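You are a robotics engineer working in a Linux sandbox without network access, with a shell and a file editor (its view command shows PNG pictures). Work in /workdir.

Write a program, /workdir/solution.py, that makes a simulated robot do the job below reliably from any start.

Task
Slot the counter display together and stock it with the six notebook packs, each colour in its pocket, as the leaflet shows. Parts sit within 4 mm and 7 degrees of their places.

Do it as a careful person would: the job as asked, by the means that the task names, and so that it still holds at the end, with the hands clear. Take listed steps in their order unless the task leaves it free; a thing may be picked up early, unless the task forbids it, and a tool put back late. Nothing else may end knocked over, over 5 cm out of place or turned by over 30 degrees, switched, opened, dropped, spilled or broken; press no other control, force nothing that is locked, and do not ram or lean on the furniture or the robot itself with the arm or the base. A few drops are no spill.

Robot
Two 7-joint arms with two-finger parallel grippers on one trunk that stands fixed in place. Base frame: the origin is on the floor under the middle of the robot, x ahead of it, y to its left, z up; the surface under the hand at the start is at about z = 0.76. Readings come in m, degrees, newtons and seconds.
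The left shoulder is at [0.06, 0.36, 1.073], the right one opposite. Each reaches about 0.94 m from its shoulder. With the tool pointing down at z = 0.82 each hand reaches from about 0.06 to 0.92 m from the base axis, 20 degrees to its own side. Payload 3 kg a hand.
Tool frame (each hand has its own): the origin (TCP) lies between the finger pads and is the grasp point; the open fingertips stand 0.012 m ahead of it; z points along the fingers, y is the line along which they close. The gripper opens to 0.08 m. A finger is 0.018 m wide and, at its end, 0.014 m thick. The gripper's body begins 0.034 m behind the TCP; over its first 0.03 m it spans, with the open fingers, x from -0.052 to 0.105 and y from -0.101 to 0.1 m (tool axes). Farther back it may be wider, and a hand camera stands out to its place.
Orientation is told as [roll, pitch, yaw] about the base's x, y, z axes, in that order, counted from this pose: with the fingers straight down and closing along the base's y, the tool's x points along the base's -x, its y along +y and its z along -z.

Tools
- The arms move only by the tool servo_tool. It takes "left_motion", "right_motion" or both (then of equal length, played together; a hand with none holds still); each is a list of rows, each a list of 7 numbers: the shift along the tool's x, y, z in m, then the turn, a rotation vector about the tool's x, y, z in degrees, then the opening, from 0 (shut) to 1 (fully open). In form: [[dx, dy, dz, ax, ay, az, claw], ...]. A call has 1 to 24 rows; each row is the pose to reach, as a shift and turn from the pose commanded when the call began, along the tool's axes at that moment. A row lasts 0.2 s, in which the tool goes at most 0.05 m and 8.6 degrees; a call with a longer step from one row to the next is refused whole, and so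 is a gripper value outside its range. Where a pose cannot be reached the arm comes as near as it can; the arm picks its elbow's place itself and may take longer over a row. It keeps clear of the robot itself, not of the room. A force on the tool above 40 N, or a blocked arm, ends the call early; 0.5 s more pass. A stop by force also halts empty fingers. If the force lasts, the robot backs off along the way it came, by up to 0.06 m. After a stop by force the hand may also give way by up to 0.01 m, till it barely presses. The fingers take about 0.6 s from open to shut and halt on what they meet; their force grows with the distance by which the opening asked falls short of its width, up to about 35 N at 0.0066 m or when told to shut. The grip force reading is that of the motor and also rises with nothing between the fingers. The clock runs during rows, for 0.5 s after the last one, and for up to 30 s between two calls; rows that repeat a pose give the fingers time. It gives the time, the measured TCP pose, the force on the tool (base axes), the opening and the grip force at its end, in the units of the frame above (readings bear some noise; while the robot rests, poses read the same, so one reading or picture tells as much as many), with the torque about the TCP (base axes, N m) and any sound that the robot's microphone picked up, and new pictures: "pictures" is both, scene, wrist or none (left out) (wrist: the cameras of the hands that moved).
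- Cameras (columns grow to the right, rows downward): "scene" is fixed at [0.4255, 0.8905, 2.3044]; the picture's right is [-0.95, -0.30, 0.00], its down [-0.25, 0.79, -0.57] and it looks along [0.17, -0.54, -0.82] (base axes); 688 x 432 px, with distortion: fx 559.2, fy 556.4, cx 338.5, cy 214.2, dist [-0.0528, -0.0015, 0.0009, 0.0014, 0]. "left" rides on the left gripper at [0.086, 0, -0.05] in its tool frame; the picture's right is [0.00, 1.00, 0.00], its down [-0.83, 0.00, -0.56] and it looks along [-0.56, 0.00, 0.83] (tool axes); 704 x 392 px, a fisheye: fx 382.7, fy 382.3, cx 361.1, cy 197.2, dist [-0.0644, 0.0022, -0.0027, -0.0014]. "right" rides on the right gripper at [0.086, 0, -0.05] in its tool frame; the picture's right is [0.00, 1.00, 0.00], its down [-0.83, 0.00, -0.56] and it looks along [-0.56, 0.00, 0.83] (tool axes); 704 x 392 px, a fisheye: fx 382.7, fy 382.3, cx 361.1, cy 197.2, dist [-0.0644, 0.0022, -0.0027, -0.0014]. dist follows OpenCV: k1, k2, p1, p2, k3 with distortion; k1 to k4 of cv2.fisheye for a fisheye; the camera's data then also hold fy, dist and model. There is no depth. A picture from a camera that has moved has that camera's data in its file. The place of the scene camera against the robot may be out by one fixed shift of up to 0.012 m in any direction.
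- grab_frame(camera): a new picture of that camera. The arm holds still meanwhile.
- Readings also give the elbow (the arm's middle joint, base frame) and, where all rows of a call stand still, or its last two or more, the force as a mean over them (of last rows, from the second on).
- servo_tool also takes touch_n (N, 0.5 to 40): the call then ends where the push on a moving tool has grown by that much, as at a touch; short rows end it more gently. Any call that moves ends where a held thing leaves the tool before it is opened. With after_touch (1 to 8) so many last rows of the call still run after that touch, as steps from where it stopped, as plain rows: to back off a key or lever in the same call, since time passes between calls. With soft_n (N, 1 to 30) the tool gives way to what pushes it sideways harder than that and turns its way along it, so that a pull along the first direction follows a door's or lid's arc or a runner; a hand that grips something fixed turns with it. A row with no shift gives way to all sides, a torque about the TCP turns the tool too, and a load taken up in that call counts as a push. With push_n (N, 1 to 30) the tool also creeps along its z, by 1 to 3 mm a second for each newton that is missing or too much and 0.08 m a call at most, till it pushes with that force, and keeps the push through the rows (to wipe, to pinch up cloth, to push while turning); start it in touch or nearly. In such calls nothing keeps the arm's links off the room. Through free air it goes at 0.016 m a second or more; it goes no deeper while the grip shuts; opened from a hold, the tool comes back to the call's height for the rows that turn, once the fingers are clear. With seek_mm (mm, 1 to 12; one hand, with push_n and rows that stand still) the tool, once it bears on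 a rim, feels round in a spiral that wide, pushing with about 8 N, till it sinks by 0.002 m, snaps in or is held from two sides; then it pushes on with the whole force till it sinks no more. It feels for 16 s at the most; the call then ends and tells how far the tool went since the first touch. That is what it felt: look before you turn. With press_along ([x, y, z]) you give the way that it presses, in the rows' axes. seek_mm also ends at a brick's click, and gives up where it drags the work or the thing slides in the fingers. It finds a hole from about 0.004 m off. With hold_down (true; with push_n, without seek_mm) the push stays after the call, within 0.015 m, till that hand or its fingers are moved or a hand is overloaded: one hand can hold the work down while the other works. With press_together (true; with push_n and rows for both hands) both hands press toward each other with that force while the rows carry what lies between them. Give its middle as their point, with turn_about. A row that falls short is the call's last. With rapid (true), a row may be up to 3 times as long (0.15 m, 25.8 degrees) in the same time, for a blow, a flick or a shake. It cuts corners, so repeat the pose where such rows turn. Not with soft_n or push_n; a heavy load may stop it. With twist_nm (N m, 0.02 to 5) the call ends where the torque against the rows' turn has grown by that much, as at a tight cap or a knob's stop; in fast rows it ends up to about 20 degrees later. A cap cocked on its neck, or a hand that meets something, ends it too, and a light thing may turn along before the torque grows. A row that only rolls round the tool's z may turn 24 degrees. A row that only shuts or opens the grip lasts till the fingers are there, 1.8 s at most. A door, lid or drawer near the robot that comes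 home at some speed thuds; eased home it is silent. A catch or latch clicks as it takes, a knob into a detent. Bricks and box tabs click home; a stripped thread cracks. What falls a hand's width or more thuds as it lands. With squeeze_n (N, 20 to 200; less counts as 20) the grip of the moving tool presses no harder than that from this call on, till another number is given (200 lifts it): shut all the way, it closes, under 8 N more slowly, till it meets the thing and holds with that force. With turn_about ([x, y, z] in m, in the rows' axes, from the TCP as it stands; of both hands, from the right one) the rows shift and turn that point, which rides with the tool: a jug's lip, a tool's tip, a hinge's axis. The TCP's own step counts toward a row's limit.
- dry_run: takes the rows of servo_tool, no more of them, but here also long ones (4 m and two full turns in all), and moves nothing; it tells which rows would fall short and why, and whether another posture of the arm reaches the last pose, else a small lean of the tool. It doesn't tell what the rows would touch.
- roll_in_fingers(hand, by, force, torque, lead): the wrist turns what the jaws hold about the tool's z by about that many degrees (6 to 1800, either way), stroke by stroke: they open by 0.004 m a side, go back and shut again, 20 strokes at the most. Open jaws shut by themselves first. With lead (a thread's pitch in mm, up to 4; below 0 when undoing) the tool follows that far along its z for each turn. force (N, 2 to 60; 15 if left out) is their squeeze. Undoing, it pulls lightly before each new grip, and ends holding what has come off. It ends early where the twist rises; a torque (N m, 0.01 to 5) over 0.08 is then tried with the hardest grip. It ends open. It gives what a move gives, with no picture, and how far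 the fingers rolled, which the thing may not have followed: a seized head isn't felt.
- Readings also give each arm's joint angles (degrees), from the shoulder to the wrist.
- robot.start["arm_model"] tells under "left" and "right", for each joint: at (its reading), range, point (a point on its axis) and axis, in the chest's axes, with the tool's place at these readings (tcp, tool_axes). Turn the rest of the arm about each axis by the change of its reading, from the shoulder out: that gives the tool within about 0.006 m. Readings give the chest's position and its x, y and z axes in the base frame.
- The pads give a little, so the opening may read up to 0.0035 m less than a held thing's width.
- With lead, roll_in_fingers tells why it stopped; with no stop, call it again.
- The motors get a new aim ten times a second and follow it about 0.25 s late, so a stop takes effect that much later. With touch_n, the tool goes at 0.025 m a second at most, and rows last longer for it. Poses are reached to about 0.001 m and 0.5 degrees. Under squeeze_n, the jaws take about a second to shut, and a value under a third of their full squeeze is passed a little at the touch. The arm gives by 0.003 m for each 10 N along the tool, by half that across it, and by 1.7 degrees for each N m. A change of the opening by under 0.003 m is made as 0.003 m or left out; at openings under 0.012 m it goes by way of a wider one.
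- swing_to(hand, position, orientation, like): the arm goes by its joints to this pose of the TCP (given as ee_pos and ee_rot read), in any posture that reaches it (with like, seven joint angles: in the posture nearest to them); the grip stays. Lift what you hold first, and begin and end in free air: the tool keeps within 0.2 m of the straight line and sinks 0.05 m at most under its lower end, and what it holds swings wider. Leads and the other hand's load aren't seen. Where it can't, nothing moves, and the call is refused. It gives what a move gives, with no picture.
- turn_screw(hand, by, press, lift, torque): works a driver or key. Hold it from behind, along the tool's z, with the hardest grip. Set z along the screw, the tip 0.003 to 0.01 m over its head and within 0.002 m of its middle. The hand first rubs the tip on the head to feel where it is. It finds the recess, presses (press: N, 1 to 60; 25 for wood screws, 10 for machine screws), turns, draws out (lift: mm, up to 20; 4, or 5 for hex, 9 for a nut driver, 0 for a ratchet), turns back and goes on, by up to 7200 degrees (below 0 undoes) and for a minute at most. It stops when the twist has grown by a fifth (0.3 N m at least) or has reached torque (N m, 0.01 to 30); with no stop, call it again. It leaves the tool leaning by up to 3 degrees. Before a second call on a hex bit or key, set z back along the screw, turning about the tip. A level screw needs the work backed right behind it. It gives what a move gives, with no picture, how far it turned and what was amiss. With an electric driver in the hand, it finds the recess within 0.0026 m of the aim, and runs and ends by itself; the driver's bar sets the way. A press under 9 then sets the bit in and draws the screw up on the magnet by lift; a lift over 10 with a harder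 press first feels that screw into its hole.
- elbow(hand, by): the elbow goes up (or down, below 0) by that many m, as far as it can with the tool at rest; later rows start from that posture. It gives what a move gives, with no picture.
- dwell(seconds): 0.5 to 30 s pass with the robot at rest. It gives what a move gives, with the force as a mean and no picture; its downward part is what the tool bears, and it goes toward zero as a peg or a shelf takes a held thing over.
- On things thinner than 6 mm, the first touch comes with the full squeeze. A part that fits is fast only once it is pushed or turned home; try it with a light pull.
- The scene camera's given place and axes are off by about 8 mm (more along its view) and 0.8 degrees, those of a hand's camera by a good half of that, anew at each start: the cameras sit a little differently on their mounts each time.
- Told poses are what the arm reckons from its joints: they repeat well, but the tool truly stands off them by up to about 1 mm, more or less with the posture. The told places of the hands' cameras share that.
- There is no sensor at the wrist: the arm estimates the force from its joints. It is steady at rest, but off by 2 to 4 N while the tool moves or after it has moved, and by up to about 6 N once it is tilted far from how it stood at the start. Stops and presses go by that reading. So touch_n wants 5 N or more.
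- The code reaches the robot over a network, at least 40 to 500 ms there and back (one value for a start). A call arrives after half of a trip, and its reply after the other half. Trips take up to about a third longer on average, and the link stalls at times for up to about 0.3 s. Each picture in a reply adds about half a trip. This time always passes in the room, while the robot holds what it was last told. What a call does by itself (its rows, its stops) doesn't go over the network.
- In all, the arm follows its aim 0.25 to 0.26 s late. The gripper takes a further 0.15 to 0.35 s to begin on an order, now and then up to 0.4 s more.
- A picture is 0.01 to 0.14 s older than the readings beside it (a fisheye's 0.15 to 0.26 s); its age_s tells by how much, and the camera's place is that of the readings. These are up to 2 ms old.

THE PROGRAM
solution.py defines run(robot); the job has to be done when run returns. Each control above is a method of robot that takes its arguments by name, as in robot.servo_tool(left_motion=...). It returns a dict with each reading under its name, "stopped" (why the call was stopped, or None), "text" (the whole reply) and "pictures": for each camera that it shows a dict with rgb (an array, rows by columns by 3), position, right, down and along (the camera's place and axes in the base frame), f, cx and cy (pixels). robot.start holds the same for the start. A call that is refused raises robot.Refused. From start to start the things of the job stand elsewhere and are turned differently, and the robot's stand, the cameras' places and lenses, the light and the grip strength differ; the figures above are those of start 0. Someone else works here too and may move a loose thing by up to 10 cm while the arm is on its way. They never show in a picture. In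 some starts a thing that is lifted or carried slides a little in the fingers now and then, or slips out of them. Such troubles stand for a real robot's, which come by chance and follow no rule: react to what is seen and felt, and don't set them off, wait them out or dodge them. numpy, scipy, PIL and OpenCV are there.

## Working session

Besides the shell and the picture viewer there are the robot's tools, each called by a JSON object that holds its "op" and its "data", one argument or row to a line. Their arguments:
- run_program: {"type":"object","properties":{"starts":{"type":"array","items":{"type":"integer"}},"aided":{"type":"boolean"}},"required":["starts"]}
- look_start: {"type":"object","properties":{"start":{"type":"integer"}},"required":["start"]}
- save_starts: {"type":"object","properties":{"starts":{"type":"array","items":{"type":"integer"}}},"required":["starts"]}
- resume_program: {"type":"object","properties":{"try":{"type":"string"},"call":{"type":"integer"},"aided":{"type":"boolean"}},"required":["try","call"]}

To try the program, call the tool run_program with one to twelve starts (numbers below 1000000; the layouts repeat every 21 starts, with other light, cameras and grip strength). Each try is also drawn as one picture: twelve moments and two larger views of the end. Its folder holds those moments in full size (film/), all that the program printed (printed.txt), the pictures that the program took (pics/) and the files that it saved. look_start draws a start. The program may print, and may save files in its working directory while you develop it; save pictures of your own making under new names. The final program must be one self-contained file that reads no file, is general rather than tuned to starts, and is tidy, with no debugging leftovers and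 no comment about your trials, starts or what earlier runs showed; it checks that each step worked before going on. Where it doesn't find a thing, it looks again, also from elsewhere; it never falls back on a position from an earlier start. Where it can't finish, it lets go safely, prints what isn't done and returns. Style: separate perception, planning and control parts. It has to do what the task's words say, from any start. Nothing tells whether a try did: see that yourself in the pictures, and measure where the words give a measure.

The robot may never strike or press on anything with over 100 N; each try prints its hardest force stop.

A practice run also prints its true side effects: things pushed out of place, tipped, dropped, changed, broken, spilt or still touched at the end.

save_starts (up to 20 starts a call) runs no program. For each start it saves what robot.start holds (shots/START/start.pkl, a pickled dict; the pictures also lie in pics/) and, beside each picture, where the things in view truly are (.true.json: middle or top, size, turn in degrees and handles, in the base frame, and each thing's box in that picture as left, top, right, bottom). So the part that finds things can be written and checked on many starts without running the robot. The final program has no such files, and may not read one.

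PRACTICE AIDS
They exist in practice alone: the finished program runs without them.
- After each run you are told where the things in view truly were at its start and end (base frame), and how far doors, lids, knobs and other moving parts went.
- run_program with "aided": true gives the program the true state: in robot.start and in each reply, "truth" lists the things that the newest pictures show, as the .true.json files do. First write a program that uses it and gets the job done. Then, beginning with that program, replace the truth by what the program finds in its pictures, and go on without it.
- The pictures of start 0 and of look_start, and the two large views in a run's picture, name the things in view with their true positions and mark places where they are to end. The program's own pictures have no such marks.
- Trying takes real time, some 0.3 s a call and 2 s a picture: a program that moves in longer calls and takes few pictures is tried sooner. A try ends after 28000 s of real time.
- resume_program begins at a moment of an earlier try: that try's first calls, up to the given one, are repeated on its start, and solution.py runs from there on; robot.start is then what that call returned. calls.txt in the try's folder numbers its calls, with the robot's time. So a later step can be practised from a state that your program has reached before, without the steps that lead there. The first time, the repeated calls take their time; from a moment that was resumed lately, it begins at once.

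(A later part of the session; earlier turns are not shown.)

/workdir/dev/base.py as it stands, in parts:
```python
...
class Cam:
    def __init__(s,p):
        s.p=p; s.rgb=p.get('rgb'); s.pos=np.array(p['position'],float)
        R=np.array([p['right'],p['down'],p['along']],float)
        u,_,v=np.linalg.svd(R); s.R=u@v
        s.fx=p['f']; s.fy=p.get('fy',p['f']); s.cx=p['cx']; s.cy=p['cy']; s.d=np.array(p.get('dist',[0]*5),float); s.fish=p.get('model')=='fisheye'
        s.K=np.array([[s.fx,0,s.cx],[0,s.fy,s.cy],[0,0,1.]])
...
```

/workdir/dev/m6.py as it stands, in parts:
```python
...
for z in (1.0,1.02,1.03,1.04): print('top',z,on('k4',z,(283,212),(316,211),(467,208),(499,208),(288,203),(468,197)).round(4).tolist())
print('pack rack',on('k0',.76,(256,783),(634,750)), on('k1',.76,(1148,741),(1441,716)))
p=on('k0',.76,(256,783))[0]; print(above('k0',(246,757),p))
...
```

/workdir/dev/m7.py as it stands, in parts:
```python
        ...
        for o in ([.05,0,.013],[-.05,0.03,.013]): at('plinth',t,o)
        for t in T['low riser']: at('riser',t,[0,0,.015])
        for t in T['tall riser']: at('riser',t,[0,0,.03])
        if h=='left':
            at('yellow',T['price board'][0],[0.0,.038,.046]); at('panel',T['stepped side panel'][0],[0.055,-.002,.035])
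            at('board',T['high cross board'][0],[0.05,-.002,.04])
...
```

View /workdir/v/a.png

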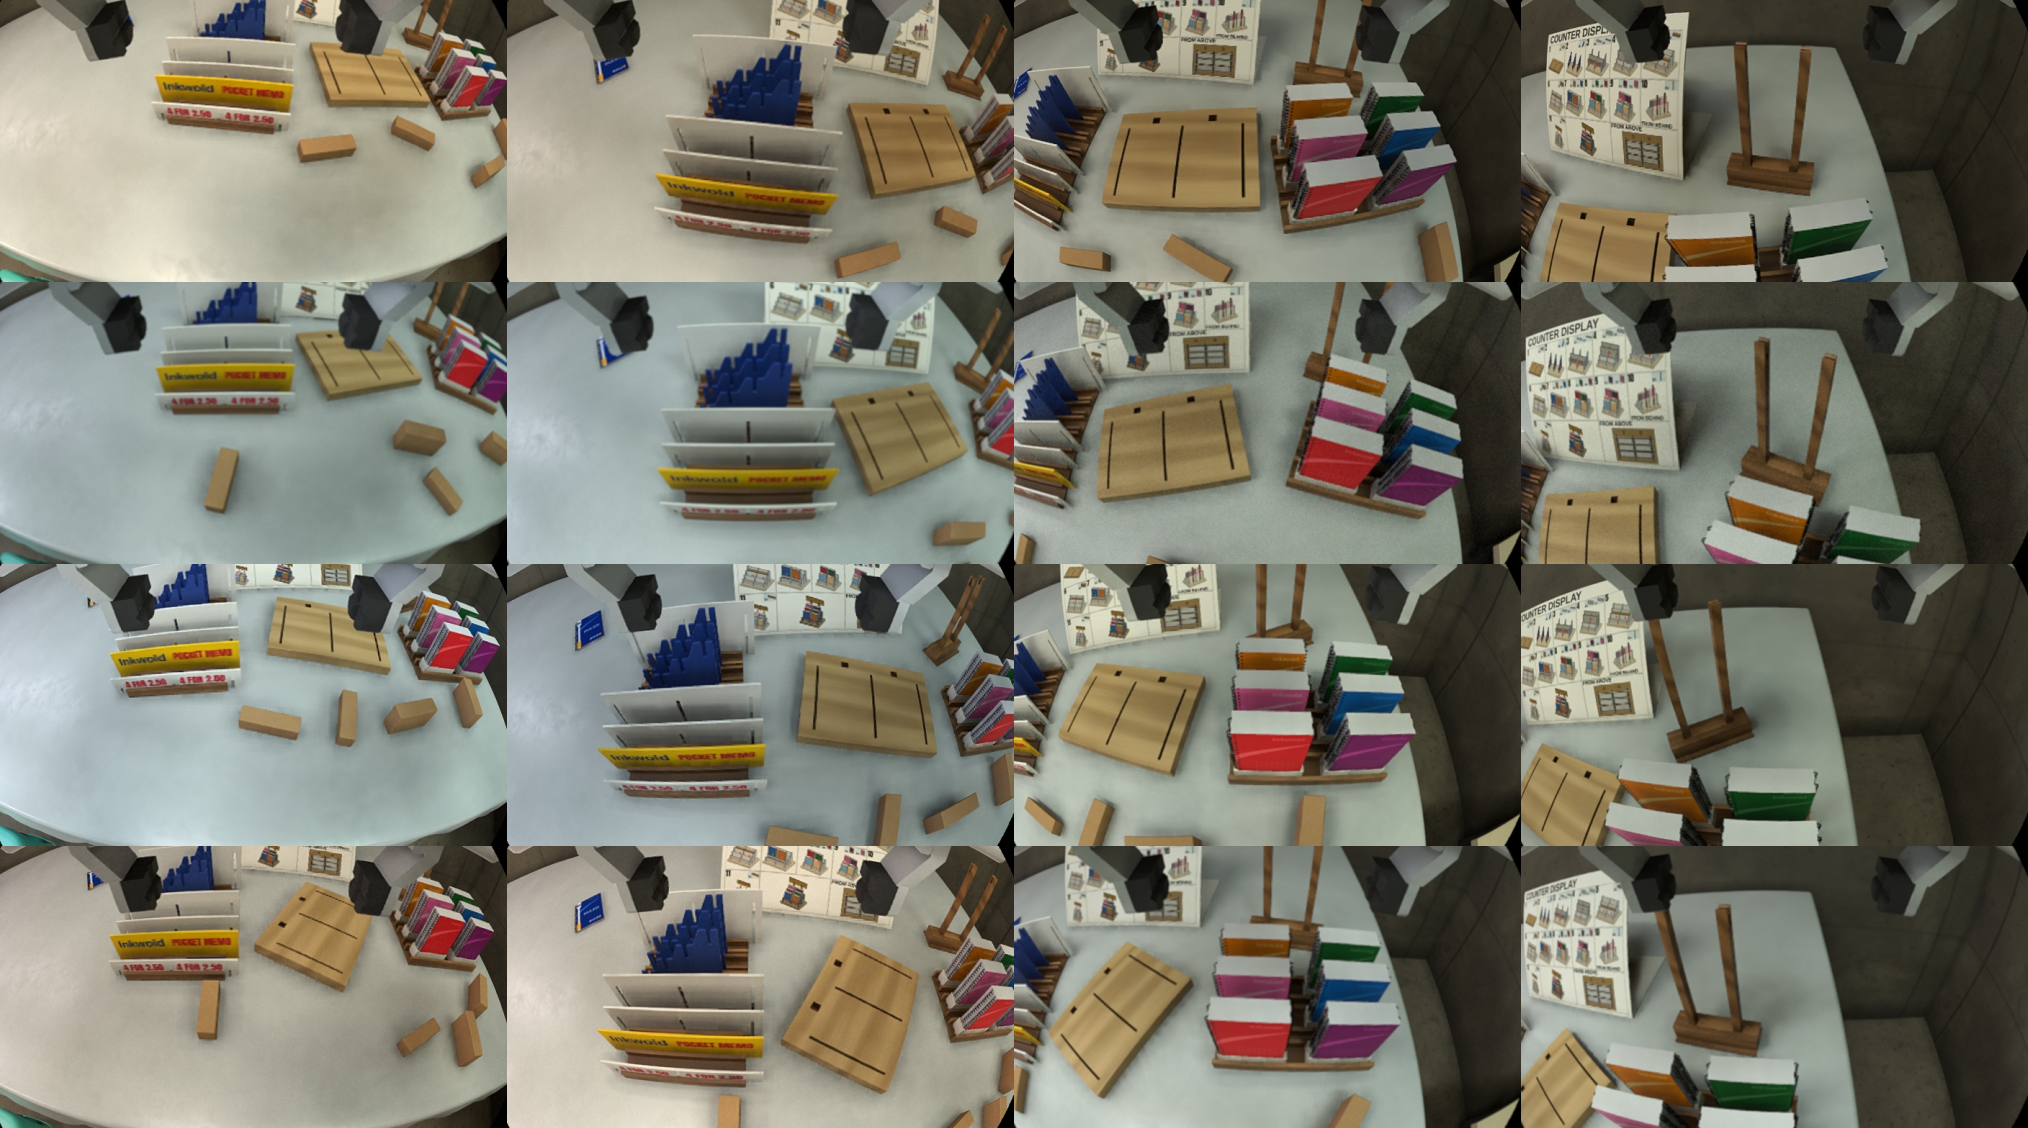

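```bash
mkdir -p /workdir/src; cd /workdir/src; cat > a_model.py <<'EOF'
"""Builds the counter display and stocks it, step by step as its leaflet shows.

Parts of this file:
  MODEL       shapes of the kit, of its racks and of the hands; the leaflet's places
  PERCEPTION  finds those shapes in the hand cameras' pictures
  PLANNING    reach, clearance, routes, grasps and the building site
  CONTROL     moves the arms and the fingers
  JOB         the leaflet's steps, each one checked before the next
"""
import itertools

import cv2
import numpy as np
from scipy.optimize import linear_sum_assignment
from scipy.spatial.transform import Rotation

# ======================================================================================
# MODEL
# A thing's frame: origin in the middle of its foot, x to the right, y to the back, z up.
# Lengths are in m and angles in degrees.
# ======================================================================================

TABLE_Z = 0.76
HANDS = ("left", "right")
EX, EY, EZ = np.eye(3)


def pose(position=(0, 0, 0), yaw=0.0, pitch=0.0, roll=0.0):
    matrix = np.eye(4)
    matrix[:3, :3] = Rotation.from_euler("xyz", [roll, pitch, yaw], degrees=True).as_matrix()
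    matrix[:3, 3] = position
    return matrix


def step_pose(step):
    """The pose(s) of a shift and a rotation vector, given as six numbers."""
    step = np.asarray(step, float)
    matrix = np.zeros(step.shape[:-1] + (4, 4))
    matrix[..., :3, :3] = Rotation.from_rotvec(step[..., 3:], degrees=True).as_matrix()
    matrix[..., :3, 3] = step[..., :3]
    matrix[..., 3, 3] = 1
    return matrix


def pose_step(matrix):
    return np.r_[matrix[:3, 3], Rotation.from_matrix(matrix[:3, :3]).as_rotvec(degrees=True)]


def inverse(matrix):
    result = np.eye(4)
    result[:3, :3] = matrix[:3, :3].T
    result[:3, 3] = -matrix[:3, :3].T @ matrix[:3, 3]
    return result


def apply(matrix, points):
    return np.asarray(points) @ matrix[:3, :3].T + matrix[:3, 3]


def shifted(matrix, shift):
    result = matrix.copy()
    result[:3, 3] += shift
    return result


def blend(start, end, share):
    return start @ step_pose(pose_step(inverse(start) @ end) * share)


def gap_between(first, second):
    """Distance and angle between two poses."""
    step = pose_step(inverse(first) @ second)
    return np.linalg.norm(step[:3]), np.linalg.norm(step[3:])


def yaw_of(matrix):
    return np.degrees(np.arctan2(matrix[1, 0], matrix[0, 0]))


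def wrap(angle, period=360.0):
    return (angle + period / 2) % period - period / 2


def unit(vector):
    vector = np.asarray(vector, float)
    return vector / np.maximum(np.linalg.norm(vector, axis=-1, keepdims=True), 1e-12)


class Shape:
    """Boxes that fill a thing, and points along its edges with the two faces that meet there."""

    SPACING = 0.004

    def __init__(self):
        self.lows, self.highs = np.zeros((0, 3)), np.zeros((0, 3))
        self.edges = np.zeros((0, 6, 3))  # point, direction, then normal and breadth of each face

    @property
    def size(self):
        return self.highs.max(0) - self.lows.min(0)

    @property
    def middle(self):
        return (self.highs.max(0) + self.lows.min(0)) / 2

    def fill(self, low, high):
        self.lows, self.highs = np.vstack([self.lows, low]), np.vstack([self.highs, high])
        return self

    def edge(self, start, end, *faces):
        start, end = np.asarray(start, float), np.asarray(end, float)
        count = max(1, round(np.linalg.norm(end - start) / self.SPACING))
        rows = np.tile([start, unit(end - start), *faces], (count, 1, 1))
        rows[:, 0] += np.outer((np.arange(count) + 0.5) / count, end - start)
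        self.edges = np.concatenate([self.edges, rows])

    def box(self, low, high, along=(0, 1, 2), foot=True):
        """A box with its edges along the given axes."""
        ends, size, axes = np.array([low, high], float), np.subtract(high, low), np.eye(3)
        for axis in along:
            a, b = [i for i in range(3) if i != axis]
            for i, j in itertools.product((0, 1), repeat=2):
                if b == 2 and j == 0 and not foot:
                    continue
                start = ends[0].copy()
                start[a], start[b] = ends[i, a], ends[j, b]
                out_a, out_b = axes[a] * (2 * i - 1), axes[b] * (2 * j - 1)
                self.edge(start, start + axes[axis] * size[axis],
                          out_a, -out_b * size[b], out_b, -out_a * size[a])
        return self.fill(low, high)

    def block(self, x, y, top, bottom=0.0, at=(0, 0), **options):
        return self.box([at[0] - x / 2, at[1] - y / 2, bottom],
                        [at[0] + x / 2, at[1] + y / 2, top], **options)

    def recess(self, at, x, y, top, depth):
        """The rim of a slot or hole in a top face."""
        for out, half, run in ((EX, x / 2, EY * y / 2), (EY, y / 2, EX * x / 2)):
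            for side in (-1, 1):
                middle = np.array([*at, top]) + side * half * out
                self.edge(middle - run, middle + run, EZ, side * out * 0.015, -side * out, -EZ * depth)

    def plate(self, outline, thickness):
        """A flat part in the x-z plane; the outline runs anticlockwise."""
        corners = np.array([[x, 0, z] for x, z in outline])
        sides = np.roll(corners, -1, 0) - corners
        outs, half = unit(np.cross(sides, EY)), EY * thickness / 2
        for i, (corner, side, out) in enumerate(zip(corners, sides, outs)):
            if np.linalg.norm(side) > 0.003:
                for face in (-1, 1):
                    self.edge(corner + face * half, corner + side + face * half,
                              face * EY, -out * 0.02, out, -face * 2 * half)
            if sides[i - 1] @ out < -0.3 * np.linalg.norm(sides[i - 1]) * -1:
                self.edge(corner - half, corner + half, out, side, outs[i - 1], -sides[i - 1])
        return self


PLATE = 0.004                                   # thickness of panels and boards
PLINTH_TOP, SLOT_DEPTH = 0.026, 0.018
SLOT_X, SLOT_Y = (-0.11, 0.0, 0.11), -0.0105
HOLE_X, HOLE_Y = (-0.055, 0.055), 0.0745
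NOTCH_AT = (-0.0567, -0.0189, 0.0189, 0.0567)   # along a panel, from its low end
BOARD_HEIGHT = {"price board": 0.045, "low board": 0.075, "high board": 0.105, "tall board": 0.135}
POST_LENGTH, POST_SLOT = 0.256, 0.022
RACK_FLOOR = 0.006


def plinth_shape():
    shape = Shape().block(0.27, 0.193, PLINTH_TOP)
    for x in SLOT_X:
        shape.recess((x, SLOT_Y), 0.0046, 0.1412, PLINTH_TOP, SLOT_DEPTH)
    for x in HOLE_X:
        shape.recess((x, HOLE_Y), 0.0148, 0.0148, PLINTH_TOP, SLOT_DEPTH)
    return shape


def panel_shape():
    shape, flat, notch, bevel, t = Shape(), 0.0133, 0.0024, 0.0018, PLATE / 2
    outline = [(-0.07, bevel), (-0.07 + bevel, 0), (0.07 - bevel, 0), (0.07, bevel)]
    for at, height in reversed(list(zip(NOTCH_AT, BOARD_HEIGHT.values()))):
        top = height + SLOT_DEPTH
        outline += [(at + flat, top), (at + notch + bevel, top), (at + notch, top - bevel),
                    (at + notch, top - 0.028), (at - notch, top - 0.028), (at - notch, top - bevel),
                    (at - notch - bevel, top), (at - flat, top)]
        shape.fill([at - flat, -t, 0], [at - notch, t, top])
        shape.fill([at - notch, -t, 0], [at + notch, t, top - 0.028])
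        shape.fill([at + notch, -t, 0], [at + flat, t, top])
        if at < NOTCH_AT[-1]:
            shape.fill([at + flat, -t, 0], [at + flat + 0.0056, t, top + 0.007])
            shape.fill([at + flat + 0.0056, -t, 0], [at + flat + 0.0112, t, top + 0.022])
    return shape.plate(outline, PLATE)


def board_shape(height, slots=SLOT_X):
    shape, slot, bevel, t, deep = Shape(), 0.0024, 0.0018, PLATE / 2, height - 0.0275
    outline, left = [(-0.125, height), (-0.125, 0)], -0.125
    for x in slots:
        outline += [(x - slot - bevel, 0), (x - slot, bevel), (x - slot, deep),
                    (x + slot, deep), (x + slot, bevel), (x + slot + bevel, 0)]
        shape.fill([left, -t, 0], [x - slot, t, height])
        shape.fill([x - slot, -t, deep], [x + slot, t, height])
        left = x + slot
    shape.fill([left, -t, 0], [0.125, t, height])
    return shape.plate(outline + [(0.125, 0), (0.125, height)], PLATE)


def pack_shape():
    tray = Shape().block(0.1, 0.03, 0.034)
    return tray.block(0.09, 0.029, 0.147, 0.034, foot=False)


def board_rack_shape():
    shape = Shape().block(0.2, 0.297, RACK_FLOOR, along=(1,))
    for row, side in itertools.product(range(8), (-1, 1)):
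        shape.block(0.2, 0.006, 0.022, RACK_FLOOR, (0, -0.14 + 0.04 * row + side * 0.0055), foot=False)
    return shape


def pack_rack_shape():
    shape = Shape().block(0.252, 0.166, RACK_FLOOR, along=(1,))
    for y, side in itertools.product((-0.06, 0, 0.06), (-1, 1)):
        shape.block(0.252, 0.006, 0.026, RACK_FLOOR, (0, y + side * 0.02), foot=False)
    return shape


SHAPES = {
    "plinth": plinth_shape(),
    "panel": panel_shape(),
    **{name: board_shape(height) for name, height in BOARD_HEIGHT.items()},
    "header": board_shape(0.075, ()),
    "low riser": Shape().block(0.101, 0.03, 0.03),
    "tall riser": Shape().block(0.101, 0.03, 0.06),
    "pack": pack_shape(),
    "post": Shape().block(0.014, 0.014, POST_LENGTH),
    "board rack": board_rack_shape(),
    "pack rack": pack_rack_shape(),
    "post stand": Shape().block(0.152, 0.057, 0.003, foot=False).block(0.14, 0.04, 0.037, 0.003, foot=False),
}

# Colours as (red - green, blue - green) over the sum, after balancing on the table.
COLOURS = {
    "white": (0.0, -0.01), "wood": (0.11, -0.11), "yellow": (0.12, -0.38), "navy": (-0.10, 0.30),
    "red": (0.52, 0.0), "pink": (0.28, 0.12), "purple": (0.32, 0.23), "blue": (-0.28, 0.29),
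    "green": (-0.42, -0.33), "orange": (0.30, -0.29),
}
KIND_COLOUR = {"panel": "navy", "header": "yellow", "pack": "white", **dict.fromkeys(BOARD_HEIGHT, "white")}

# The leaflet's pockets, by rows from the front, each as (left, right).
POCKETS = (("blue", "orange"), ("red", "green"), ("pink", "purple"))
POCKET_FLOOR = (0.0, 0.03, 0.06)

# What the racks hold, and where.
BOARD_RACK = [(kind, pose((-0.009 * (kind == "panel"), -0.14 + 0.04 * row, RACK_FLOOR)))
              for row, kind in enumerate(("price board", "header", "low board", "high board",
                                          "panel", "panel", "panel", "tall board"))]
PACK_RACK = [("pack", pose((x, y, RACK_FLOOR))) for y in (-0.06, 0, 0.06) for x in (-0.065, 0.065)]
POST_STAND = [("post", pose((x, 0, RACK_FLOOR))) for x in (-0.039, 0.039)]


def panel_place(x):
    return pose((x, SLOT_Y, PLINTH_TOP - SLOT_DEPTH), yaw=90)


def board_place(kind):
    return pose((0, SLOT_Y + NOTCH_AT[list(BOARD_HEIGHT).index(kind)], PLINTH_TOP))


def pocket_place(row, side, height=0.0):
    y = SLOT_Y + (NOTCH_AT[row] + NOTCH_AT[row + 1]) / 2
    return pose(((-0.055, 0.055)[side], y, PLINTH_TOP + height))


def post_place(x):
    return pose((x, HOLE_Y, PLINTH_TOP - SLOT_DEPTH))


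HEADER_PLACE = pose((0, HOLE_Y, PLINTH_TOP - SLOT_DEPTH + POST_LENGTH - POST_SLOT))


class Body:
    """A thing in the room, where it is believed to be."""

    def __init__(self, kind, place, shape=None):
        self.kind, self.pose = kind, place
        self.shape = shape or SHAPES[kind]
        self.colour = KIND_COLOUR.get(kind, "wood")
        self.name = kind

    @property
    def middle(self):
        return apply(self.pose, self.shape.middle)


FULL_OPENING, FINGER_TIP = 0.08, 0.012


def finger_shape(opening):
    shape = Shape()
    for side in (-1, 1):
        for x, inner, outer, z0, z1 in ((0.009, 0, 0.014, -0.009, FINGER_TIP),
                                        (0.0105, 0.002, 0.021, -0.02, -0.009),
                                        (0.012, 0.004, 0.028, -0.034, -0.02)):
            y0, y1 = sorted((side * (opening / 2 + inner), side * (opening / 2 + outer)))
            shape.fill([-x, y0, z0], [x, y1, z1])
    return shape


PALM = (Shape()
        .fill([-0.021, -0.102, -0.05], [0.021, 0.102, -0.034])
        .fill([-0.032, -0.104, -0.105], [0.032, 0.104, -0.05])
        .fill([-0.053, -0.04, -0.075], [-0.028, 0.04, -0.034])
        .fill([0.03, -0.015, -0.1], [0.07, 0.015, -0.055])
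        .fill([0.065, -0.025, -0.075], [0.106, 0.025, -0.034])
        .fill([-0.05, -0.05, -0.28], [0.05, 0.05, -0.105]))
EOF
sed -i 's|if sides\[i - 1\] @ out < -0.3 \* np.linalg.norm(sides\[i - 1\]) \* -1:|if unit(sides[i - 1]) @ out > 0.3:|' a_model.py
cat > b_perception.py <<'EOF'


# ======================================================================================
# PERCEPTION
# ======================================================================================

class View:
    """One picture of a hand's fisheye camera, with that camera's place."""

    BINS = 8

    def __init__(self, picture, hand, mount, tools, openings):
        self.hand, self.rgb = hand, np.asarray(picture["rgb"])
        axes = np.array([picture["right"], picture["down"], picture["along"]], float).T
        self.told = np.eye(4)
        self.told[:3, :3] = Rotation.from_matrix(axes).as_matrix()
        self.told[:3, 3] = picture["position"]
        self.pose = self.told @ mount
        self.focus = np.array([picture["f"], picture.get("fy", picture["f"])], np.float32)
        self.centre = np.array([picture["cx"], picture["cy"]], np.float32)
        self.dist = [float(k) for k in picture["dist"][:4]]
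        self.limit = np.array(self.rgb.shape[1::-1]) - 1
        self.hands = [Body("fingers", tools[h], finger_shape(openings[h])) for h in HANDS]
        self.hands += [Body("palm", tools[h], PALM) for h in HANDS if h != hand]
        self.image = np.sqrt(cv2.GaussianBlur(self.rgb.astype(np.float32), (0, 0), 0.7) + 12) * 20
        self.maps = {}

    def project(self, points):
        return self.project_local(apply(inverse(self.pose), points))

    def project_local(self, local):
        radius = np.hypot(local[..., 0], local[..., 1]) + 1e-9
        angle = np.minimum(np.arctan2(radius, local[..., 2]), 1.4)
        a, (k1, k2, k3, k4) = angle * angle, self.dist
        scale = angle * (1 + a * (k1 + a * (k2 + a * (k3 + a * k4)))) / radius
        return local[..., :2] * scale[..., None] * self.focus + self.centre

    def shows(self, pixels, border=5):
        inside = np.all((pixels >= border) & (pixels <= self.limit - border), axis=-1)
        return inside & (np.linalg.norm(pixels - self.centre, axis=-1) < 0.97 * self.focus[0])

    def read(self, image, pixels):
        """The image's values at the nearest pixels; nothing outside of it."""
        at = np.clip(pixels + 0.5, 0, self.limit).astype(np.int32)
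        return image[at[..., 1], at[..., 0]]

    def chroma(self):
        if "chroma" not in self.maps:
            smooth = cv2.GaussianBlur(self.rgb.astype(np.float32), (0, 0), 1.0) + 2
            sample = smooth[::6, ::6].reshape(-1, 3)
            tint = np.abs(sample / sample.mean(1, keepdims=True) - 1).max(1)
            grey = sample[(tint < 0.13) & (sample[:, 1] > 70)]
            white = np.median(grey, 0) if len(grey) > 100 else np.array([175.0, 180.0, 172.0])
            red, green, blue = cv2.split(smooth / white.astype(np.float32))
            total = red + green + blue
            self.maps["chroma"] = ((red - green) / total, (blue - green) / total, total / 3)
        return self.maps["chroma"]

    def colour_map(self, colour, blur=0.0):
        """How much each pixel has that colour, from 0 to 1."""
        if (colour, blur) not in self.maps:
            if blur:
                result = cv2.GaussianBlur(self.colour_map(colour), (0, 0), blur)
            else:
                a, b, light = self.chroma()
                if colour == "cover":
                    result = np.max([self.colour_map(c) for row in POCKETS for c in row], axis=0)
                else:
                    a0, b0 = COLOURS[colour]
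                    width = 0.045 + 0.2 * np.hypot(a0, b0)
                    result = 1 / (1 + (((a - a0) ** 2 + (b - b0) ** 2) / np.float32(width ** 2)) ** 3)
                    floor = {"white": 0.3, "wood": 0.12}.get(colour, 0.04)
                    result *= np.clip(light / floor - 0.5, 0, 1)
                result[[0, -1]], result[:, [0, -1]] = 0, 0
            self.maps[colour, blur] = result
        return self.maps[colour, blur]

    def edge_maps(self, blur=0.0):
        """For each direction across an edge, how much of such an edge each pixel shows."""
        if ("edges", blur) not in self.maps:
            if blur:
                size = 2 * int(blur) + 1
                result = [cv2.GaussianBlur(cv2.dilate(m, np.ones((size, size))), (0, 0), blur * 0.7)
                          for m in self.edge_maps()]
            else:
                gx, gy = (cv2.Sobel(self.image, cv2.CV_32F, *d, scale=0.125) for d in ((1, 0), (0, 1)))
                xx, xy, yy = (cv2.GaussianBlur((p * q).sum(2), (0, 0), 0.7)
                              for p, q in ((gx, gx), (gx, gy), (gy, gy)))
                result = []
                for angle in np.arange(self.BINS) * 2 * np.pi / self.BINS:
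                    across = (xx - yy) * np.float32(np.cos(angle)) + xy * np.float32(2 * np.sin(angle))
                    across = np.sqrt(np.maximum(across - 0.4 * (xx + yy), 0))
                    result.append(across / (across + 5))
            result = np.array(result)
            result[:, [0, -1]], result[:, :, [0, -1]] = 0, 0
            self.maps["edges", blur] = result
        return self.maps["edges", blur]


def hidden(eye, points, body, margin):
    """Which points lie behind the body, grown by the margin, as seen from the eye."""
    to_local = inverse(body.pose)
    start = apply(to_local, eye)
    ray = apply(to_local, points) - start
    ray = 1 / np.where(np.abs(ray) < 1e-9, 1e-9, ray)

    def crossed(lows, highs, rays):
        one, two = (lows - margin - start) * rays[:, None], (highs + margin - start) * rays[:, None]
        enter, leave = np.minimum(one, two).max(2), np.maximum(one, two).min(2)
        return ((enter < leave) & (enter < 1) & (leave > 0)).any(1)

    lows, highs = body.shape.lows, body.shape.highs
    result = crossed(lows.min(0)[None], highs.max(0)[None], ray)
    if len(lows) > 1 and result.any():
        result[result] = crossed(lows, highs, ray[result])
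    return result


def in_sight(view, points, others, own=None):
    keep = view.shows(view.project(points))
    for body in [*view.hands, *others]:
        if keep.any():
            margin = -0.0003 if body is own else 0.002 if body in view.hands else 0.0007
            keep[keep] = ~hidden(view.pose[:3, 3], points[keep], body, margin)
    return keep


class Outline:
    """The points on a body's edges that a view should show."""

    def __init__(self, view, body, scene, most=400):
        self.view, self.body = view, body
        edges = body.shape.edges
        eye = apply(inverse(body.pose), view.pose[:3, 3])
        facing = np.einsum("nkj,nj->nk", edges[:, (2, 4)], eye - edges[:, 0]) > 0
        edges, facing = edges[facing.any(1)], facing[facing.any(1)]
        keep = in_sight(view, apply(body.pose, edges[:, 0]), {*scene, body}, body)
        edges, facing = edges[keep], facing[keep]
        pixels, along, *across = (view.project(apply(body.pose, edges[:, 0] + offset)) for offset in
                                  (0, edges[:, 1] * 1e-3, edges[:, 3] * 0.1, edges[:, 5] * 0.1))
        normals = unit(along - pixels)[:, ::-1] * (1, -1)
        breadth = np.stack([((p - pixels) * normals).sum(1) * 10 for p in across], 1)
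        rim = ~facing.all(1)
        inward = np.where(facing[:, 0], breadth[:, 0], breadth[:, 1])
        normals[inward > 0] *= -1
        keep = (rim | (np.abs(breadth).min(1) > 3.5)) & (np.linalg.norm(along - pixels, axis=1) > 0.25)
        keep = np.flatnonzero(keep)
        if len(keep) > most:
            keep = keep[np.linspace(0, len(keep) - 1, most).astype(int)]
        self.local, self.normals, self.rim = edges[keep, 0], normals[keep], rim[keep]

    def __len__(self):
        return len(self.local)

    @property
    def points(self):
        return apply(self.body.pose, self.local)

    def match(self, reach):
        """Looks across the edge for it: the pixels found, and how clear each is."""
        view, normals = self.view, self.normals
        pixels = view.project(self.points)
        offsets = np.arange(-reach - 1, reach + 1.01, 0.5)
        line = pixels[:, None] + offsets[:, None] * normals[:, None]
        profile = 0
        for side in (-1.5, 0, 1.5):
            at = (line + side * normals[:, None, ::-1] * (1, -1)).astype(np.float32)
            profile = profile + cv2.remap(view.image, at[..., 0], at[..., 1], cv2.INTER_CUBIC,
                                          borderMode=cv2.BORDER_REPLICATE) / 3
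        slope = np.linalg.norm(profile[:, 2:] - profile[:, :-2], axis=2)
        before, at, after = slope[:, :-2], slope[:, 1:-1], slope[:, 2:]
        offsets, line = offsets[2:-2], line[:, 2:-2]
        merit = np.where((at >= before) & (at > after), at / (at + 10), 0)
        merit = merit * np.exp(-(offsets / reach) ** 2)
        if self.body.colour != "white":
            colour, out = view.colour_map(self.body.colour), 2 * normals[:, None]
            contrast = view.read(colour, line - out) - view.read(colour, line + out)
            merit = merit * np.where(self.rim[:, None], 1 + 0.8 * contrast, 1)
        pick = np.arange(len(self)), merit.argmax(1)
        bend = np.minimum(before[pick] - 2 * at[pick] + after[pick], -1e-6)
        offset = offsets[pick[1]] + np.clip(0.25 * (before[pick] - after[pick]) / bend, -0.5, 0.5)
        clear = np.where(merit[pick] > 0, np.clip((at[pick] - 2.5) / 7, 0, 1), 0)
        return pixels + offset[:, None] * normals, clear


def outlines(views, bodies, scene, most=400):
    found = (Outline(view, body, scene, most) for view in views for body in bodies)
    return [outline for outline in found if len(outline)]


def support(views, bodies, scene):
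    """The share of the expected edge points that the pictures bear out, and their number."""
    good = total = 0
    for outline in outlines(views, bodies, scene):
        found, clear = outline.match(2.5)
        miss = np.linalg.norm(found - outline.view.project(outline.points), axis=1)
        good, total = good + np.sum((miss < 1.3) & (clear > 0.15)), total + len(outline)
    return good / max(total, 1), total


def move_bodies(bodies, motion):
    for body in bodies:
        body.pose = motion @ body.pose


def search(views, bodies, scene, frame, spans, budget=4000, finest=1.5):
    """Moves the bodies as one, within +-spans along and about the frame's axes, to where
    edges and colours fit best. Returns the score of that fit."""
    lines = outlines(views, bodies, scene, max(30, 240 // len(bodies)))
    if sum(map(len, lines)) < 10:
        return 0.0
    spans, to_frame = np.asarray(spans, float), inverse(frame)
    axes = np.flatnonzero(spans)

    def pixels_of(line, steps):
        to_camera = (inverse(line.view.pose) @ frame @ step_pose(steps) @ to_frame).astype(np.float32)
        local = line.points.astype(np.float32) @ to_camera[:, :3, :3].transpose(0, 2, 1)
        return line.view.project_local(local + to_camera[:, None, :3, 3])

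    def score(steps, grain):
        total, blur = np.zeros(len(steps)), grain / 2 if grain > 2 else 0.0
        for line in lines:
            view, pixels = line.view, pixels_of(line, steps)
            bins = np.rint(np.arctan2(line.normals[:, 1], line.normals[:, 0]) / np.pi * View.BINS)
            at = np.clip(pixels + 0.5, 0, view.limit).astype(np.int32)
            total += view.edge_maps(blur)[bins.astype(int) % View.BINS, at[..., 1], at[..., 0]].sum(1)
            if line.body.colour != "white" or line.body.kind == "pack":
                name = "cover" if line.body.kind == "pack" else line.body.colour
                colour, out = view.colour_map(name, blur), max(2, 0.7 * grain) * line.normals[line.rim]
                inside = view.read(colour, pixels[:, line.rim] - out)
                outside = view.read(colour, pixels[:, line.rim] + out)
                total += (inside - 0.7 * outside).sum(1) * (0.3 if name == "cover" else 0.8)
        return total / sum(map(len, lines))

    probe = np.vstack([np.zeros(6), np.diag(spans * 0.01)[axes]])
    moved = np.concatenate([((p[1:] - p[0]) * line.normals).sum(2) for line in lines
                            for p in [pixels_of(line, probe)]], axis=1)
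    range_px = np.percentile(np.abs(moved), 85, axis=1) * 100
    grain = finest
    while np.prod(2 * np.ceil(range_px / grain) + 1) > budget:
        grain *= 2
    counts = np.maximum(np.ceil(range_px / grain), 1).astype(int)
    stride = spans[axes] / counts

    def grid(ranges):
        steps = np.zeros((int(np.prod([len(r) for r in ranges])), 6))
        steps[:, axes] = np.array(list(itertools.product(*ranges))) * stride
        return steps

    steps = grid([range(-n, n + 1) for n in counts])
    while True:
        scores = score(steps, grain)
        best = np.argsort(-scores)[:24]
        if grain <= finest:
            break
        grain, stride = grain / 2, stride / 2
        steps = (steps[best, None] + grid([(-1, 0, 1)] * len(axes))).reshape(-1, 6)
        steps = np.unique(steps.round(7), axis=0)
    move_bodies(bodies, frame @ step_pose(steps[best[0]]) @ to_frame)
    return float(scores[best[0]])


class Freedom:
    """Six unknowns of a fit: bodies move together in a frame, or views each in their own.
    The spread says how far along and about each axis they are expected to move."""

    def __init__(self, members, spread, frame=None):
        self.members, self.frame, self.moved = list(members), frame, np.zeros(6)
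        self.spread = np.maximum(np.asarray(spread, float), [1e-6] * 3 + [1e-4] * 3)

    def slopes(self, line, points, gradient):
        """How the points' distances across their edges change with the six unknowns."""
        if line.body in self.members:
            frame, sign = self.frame, 1
        elif line.view in self.members:
            frame, sign = line.view.pose, -1
        else:
            return np.zeros((len(points), 6))
        turning = np.cross(points - frame[:3, 3], gradient) * np.pi / 180
        return sign * np.hstack([gradient @ frame[:3, :3], turning @ frame[:3, :3]])

    def move(self, step):
        self.moved += step
        if self.frame is None:
            for view in self.members:
                view.pose = view.pose @ step_pose(step)
        else:
            move_bodies(self.members, self.frame @ step_pose(step) @ inverse(self.frame))
            self.frame = self.frame @ step_pose(step)


def refine(views, bodies, scene, freedoms, reaches=(4, 2.5, 2)):
    """Robust least squares on the distances between expected and seen edges.
    Returns the spread that is left in each freedom's unknowns."""
    spread = np.concatenate([freedom.spread for freedom in freedoms])
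    normal = np.eye(len(spread))
    for reach in reaches:
        lines = outlines(views, bodies, scene)
        matches = [line.match(reach) for line in lines]
        for _ in range(3):
            normal = np.eye(len(spread))
            pull = -np.concatenate([freedom.moved for freedom in freedoms]) / spread
            for line, (found, clear) in zip(lines, matches):
                points = line.points
                pixels = line.view.project(points + np.vstack([np.zeros(3), np.eye(3) * 1e-5])[:, None])
                gradient = ((pixels[1:] - pixels[0]) * line.normals).sum(2).T * 1e5
                miss = ((found - pixels[0]) * line.normals).sum(1)
                slopes = np.hstack([f.slopes(line, points, gradient) for f in freedoms]) * spread
                weight = clear / (1 + (miss / (0.3 * reach)) ** 2)
                normal += slopes.T @ (slopes * weight[:, None])
                pull += slopes.T @ (weight * miss)
            step = np.linalg.solve(normal, pull) * spread
            for freedom, part in zip(freedoms, step.reshape(-1, 6)):
                freedom.move(part)
    return (np.sqrt(np.diag(np.linalg.inv(normal))) * spread).reshape(-1, 6)


def on_table(bodies, shift=0.02, turn=10.0):
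    """The freedom of bodies that stand on the table with the first of them."""
    return Freedom(bodies, [shift, shift, 0, 0, 0, turn], bodies[0].pose)


def unsteady(views, shift=0.0005, turn=0.1):
    """The freedoms of cameras that truly stand a little off their told places."""
    return [Freedom([view], [shift] * 3 + [turn] * 3) for view in views]


def colour_peaks(views, colour, height, blur, region, scene=(), most=6):
    """Places in the region (x0, x1, y0, y1) where the views show that colour at that height."""
    cell = 0.005
    x, y = np.meshgrid(np.arange(*region[:2], cell), np.arange(*region[2:], cell), indexing="ij")
    points = np.stack([x, y, np.full_like(x, height)], -1).reshape(-1, 3)
    total, count = np.zeros(len(points)), np.zeros(len(points))
    for view in views:
        seen = in_sight(view, points, scene)
        total += seen * view.read(view.colour_map(colour), view.project(points))
        count += seen
    level = cv2.GaussianBlur((total / np.maximum(count, 1)).reshape(x.shape), (0, 0), blur / cell)
    peaks = []
    while len(peaks) < most and level.max() > 0.2:
        at = np.unravel_index(level.argmax(), level.shape)
        peaks.append(np.array([x[at], y[at]]))
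        level[np.hypot(x - x[at], y - y[at]) < 2.5 * blur] = 0
    return peaks


def hunt(views, bodies, scene, starts, shift, turn):
    """Tries the first body, with the others on it, near each start pose and leaves it at the best."""
    def search_from(start, spans, **options):
        move_bodies(bodies, start @ inverse(bodies[0].pose))
        frame = pose(bodies[0].middle)
        return search(views, bodies, [*scene, *bodies], frame, spans, **options), bodies[0].pose

    rough = [search_from(start, [shift, shift, 0, 0, 0, turn], budget=700, finest=6.0) for start in starts]
    rough.sort(key=lambda result: -result[0])
    fine = [search_from(start, [0.008, 0.008, 0, 0, 0, 5], budget=700) for _, start in rough[:3]]
    if not fine:
        return 0.0
    score, best = max(fine, key=lambda result: result[0])
    move_bodies(bodies, best @ inverse(bodies[0].pose))
    return score
EOF
cd ../dev; cat > lib.py <<'EOF'
import sys, pickle, time, glob
import numpy as np
np.set_printoptions(precision=4,suppress=True,linewidth=200)
src=''.join(open(f).read() for f in sorted(glob.glob('/workdir/src/[a-e]_*.py')))
exec(compile(src,'solution','exec'))
def mkview(p,mount=np.eye(4)):
    T=np.eye(4); T[:3,3],T[:3,:3]=p['ee']; far=pose((0,0,5))
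    h=p['hand']; o='left' if h=='right' else 'right'
    return View(p,h,mount,{h:T,o:far},{h:p['width'],o:0.08})
def overlay(view,bodies,scene,sc=2,crop=None,match=True):
    im=cv2.resize(np.ascontiguousarray(view.rgb[:,:,::-1]),None,fx=sc,fy=sc,interpolation=cv2.INTER_CUBIC)
    for l in outlines([view],bodies,scene,2000):
        px=view.project(l.points); f,c=l.match(2.5); ok=(np.linalg.norm(f-px,axis=1)<1.3)&(c>.15)
        for (u,v),o in zip(px,ok):
            cv2.circle(im,(int(((u+.5)*sc-.5)*16),int(((v+.5)*sc-.5)*16)),14,(0,255,0) if o else (255,0,255),-1,cv2.LINE_AA,4)
    return np.ascontiguousarray(im[::-1,::-1])
def mosaic(ims,nc,fn='/workdir/v/a.png'):
    ims=list(ims)
    while len(ims)%nc: ims.append(ims[0]*0)
    cv2.imwrite(fn,np.vstack([np.hstack(ims[i:i+nc]) for i in range(0,len(ims),nc)]))
def loaded(kind,contents,place):
    return [Body(kind,place)]+[Body(k,place@p) for k,p in contents]
EOF
cat > t1.py <<'EOF'
from lib import *
d=pickle.load(open('/workdir/runs/005_start0/shots.pkl','rb'))
M={h:step_pose(np.r_[x[:3],np.degrees(x[3:])]) for h in HANDS for x in [np.load(f'he0_{h}.npy')]}
V={n:mkview(p,M[p['hand']]) for n,p in d.items()}
pl=[Body('plinth',pose((.7474,-.0621,.76),136.3))]
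br=loaded('board rack',BOARD_RACK,pose((.76,.265,.76),-90))
pr=loaded('pack rack',PACK_RACK,pose((.750,-.373,.76),-85))
ps=loaded('post stand',POST_STAND,pose((.8945,-.357,.76),-87))
scene=pl+br+pr+ps
for g,ns in ((ps,['C','k2','k3','k4','k5','k5b']),(pr,['B','C','k0','k1','k2','k3','k5b']),(br,['A_l','B_l','r2','r3','r4'])):
    vs=[V[n] for n in ns]; t=time.time()
    print(search(vs,g,scene,g[0].pose,[.01,.01,0,0,0,4]),time.time()-t)
    refine(vs,g,scene,[on_table(g)]+unsteady(vs))
    print(g[0].pose[:3,3],yaw_of(g[0].pose),time.time()-t)
    fr=[Freedom([b],[.003,.003,.003,1,1,1],pose(b.middle,yaw_of(b.pose))) for b in g]
    refine(vs,g,scene,fr+unsteady(vs,.0002,.05))
    for b,f in zip(g,fr): print('  ',b.kind,(f.moved*[1e3,1e3,1e3,1,1,1]).round(2),np.round(support(vs,[b],scene),2))
mosaic([overlay(V[n],scene,scene,1.4) for n in ('k4','k5b','k0','k1','r2','B_l')],2)
EOF
python3 t1.py
```

```text
0.8734007775783539 0.4760463237762451
[ 0.8928 -0.3551  0.76  ] -87.35843478873704 0.6042354106903076
   post stand [ 1.81  0.43 -1.37 -0.63 -1.31 -0.2 ] [  0.74 435.  ]
   post [-0.43  0.32 -1.64  0.06 -0.01  1.68] [  0.94 891.  ]
   post [ 1.21  0.6  -0.53 -0.01 -0.23 -1.07] [  0.88 809.  ]
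0.639721392666792 0.6108217239379883
[ 0.7509 -0.3738  0.76  ] -84.52019698898393 0.9420816898345947
   pack rack [ 0.53  0.12 -0.25  0.43  0.06 -0.  ] [   0.89 1752.  ]
   pack [-0.1   0.11 -0.44  0.01  0.01 -0.04] [  0.91 829.  ]
   pack [ 0.3   0.09 -0.53  0.01  0.02 -0.15] [  0.94 765.  ]
   pack [-0.44  0.24 -0.3   0.11  0.2  -0.02] [  0.92 741.  ]
   pack [ 0.3   0.19 -0.53  0.06  0.06 -0.08] [  0.9 701. ]
   pack [ 0.07  0.62 -0.51  0.36 -0.03  0.21] [  0.93 824.  ]
   pack [ 0.18  0.82 -0.56  0.52  0.06  0.05] [  0.9 683. ]
0.6702284212414172 0.4815232753753662
[0.7601 0.265  0.76  ] -89.70040719729556 0.8490128517150879
   board rack [ 0.47 -0.05 -0.48  0.24  0.04  0.06] [   0.94 1508.  ]
   price board [-0.01  0.1  -0.06 -0.14 -0.08 -0.02] [  0.95 358.  ]
   header [-0.25  0.1  -0.17  0.2  -0.02 -0.01] [  0.98 284.  ]
   low board [ 0.12 -0.33 -0.1  -0.27 -0.04 -0.07] [  0.94 417.  ]
   high board [ 0.08  0.7  -0.34  0.24  0.28  0.31] [  0.93 504.  ]
   panel [ 0.34  0.07 -0.41  0.38 -0.11  0.09] [  0.88 265.  ]
   panel [ 0.5   1.09 -0.99  0.66  0.35  0.92] [  0.86 233.  ]
   panel [0.32 0.34 1.86 0.34 0.33 0.41] [  0.92 246.  ]
   tall board [ 0.49  0.29 -0.23 -0.14  0.02 -0.26] [  0.9 406. ]
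```

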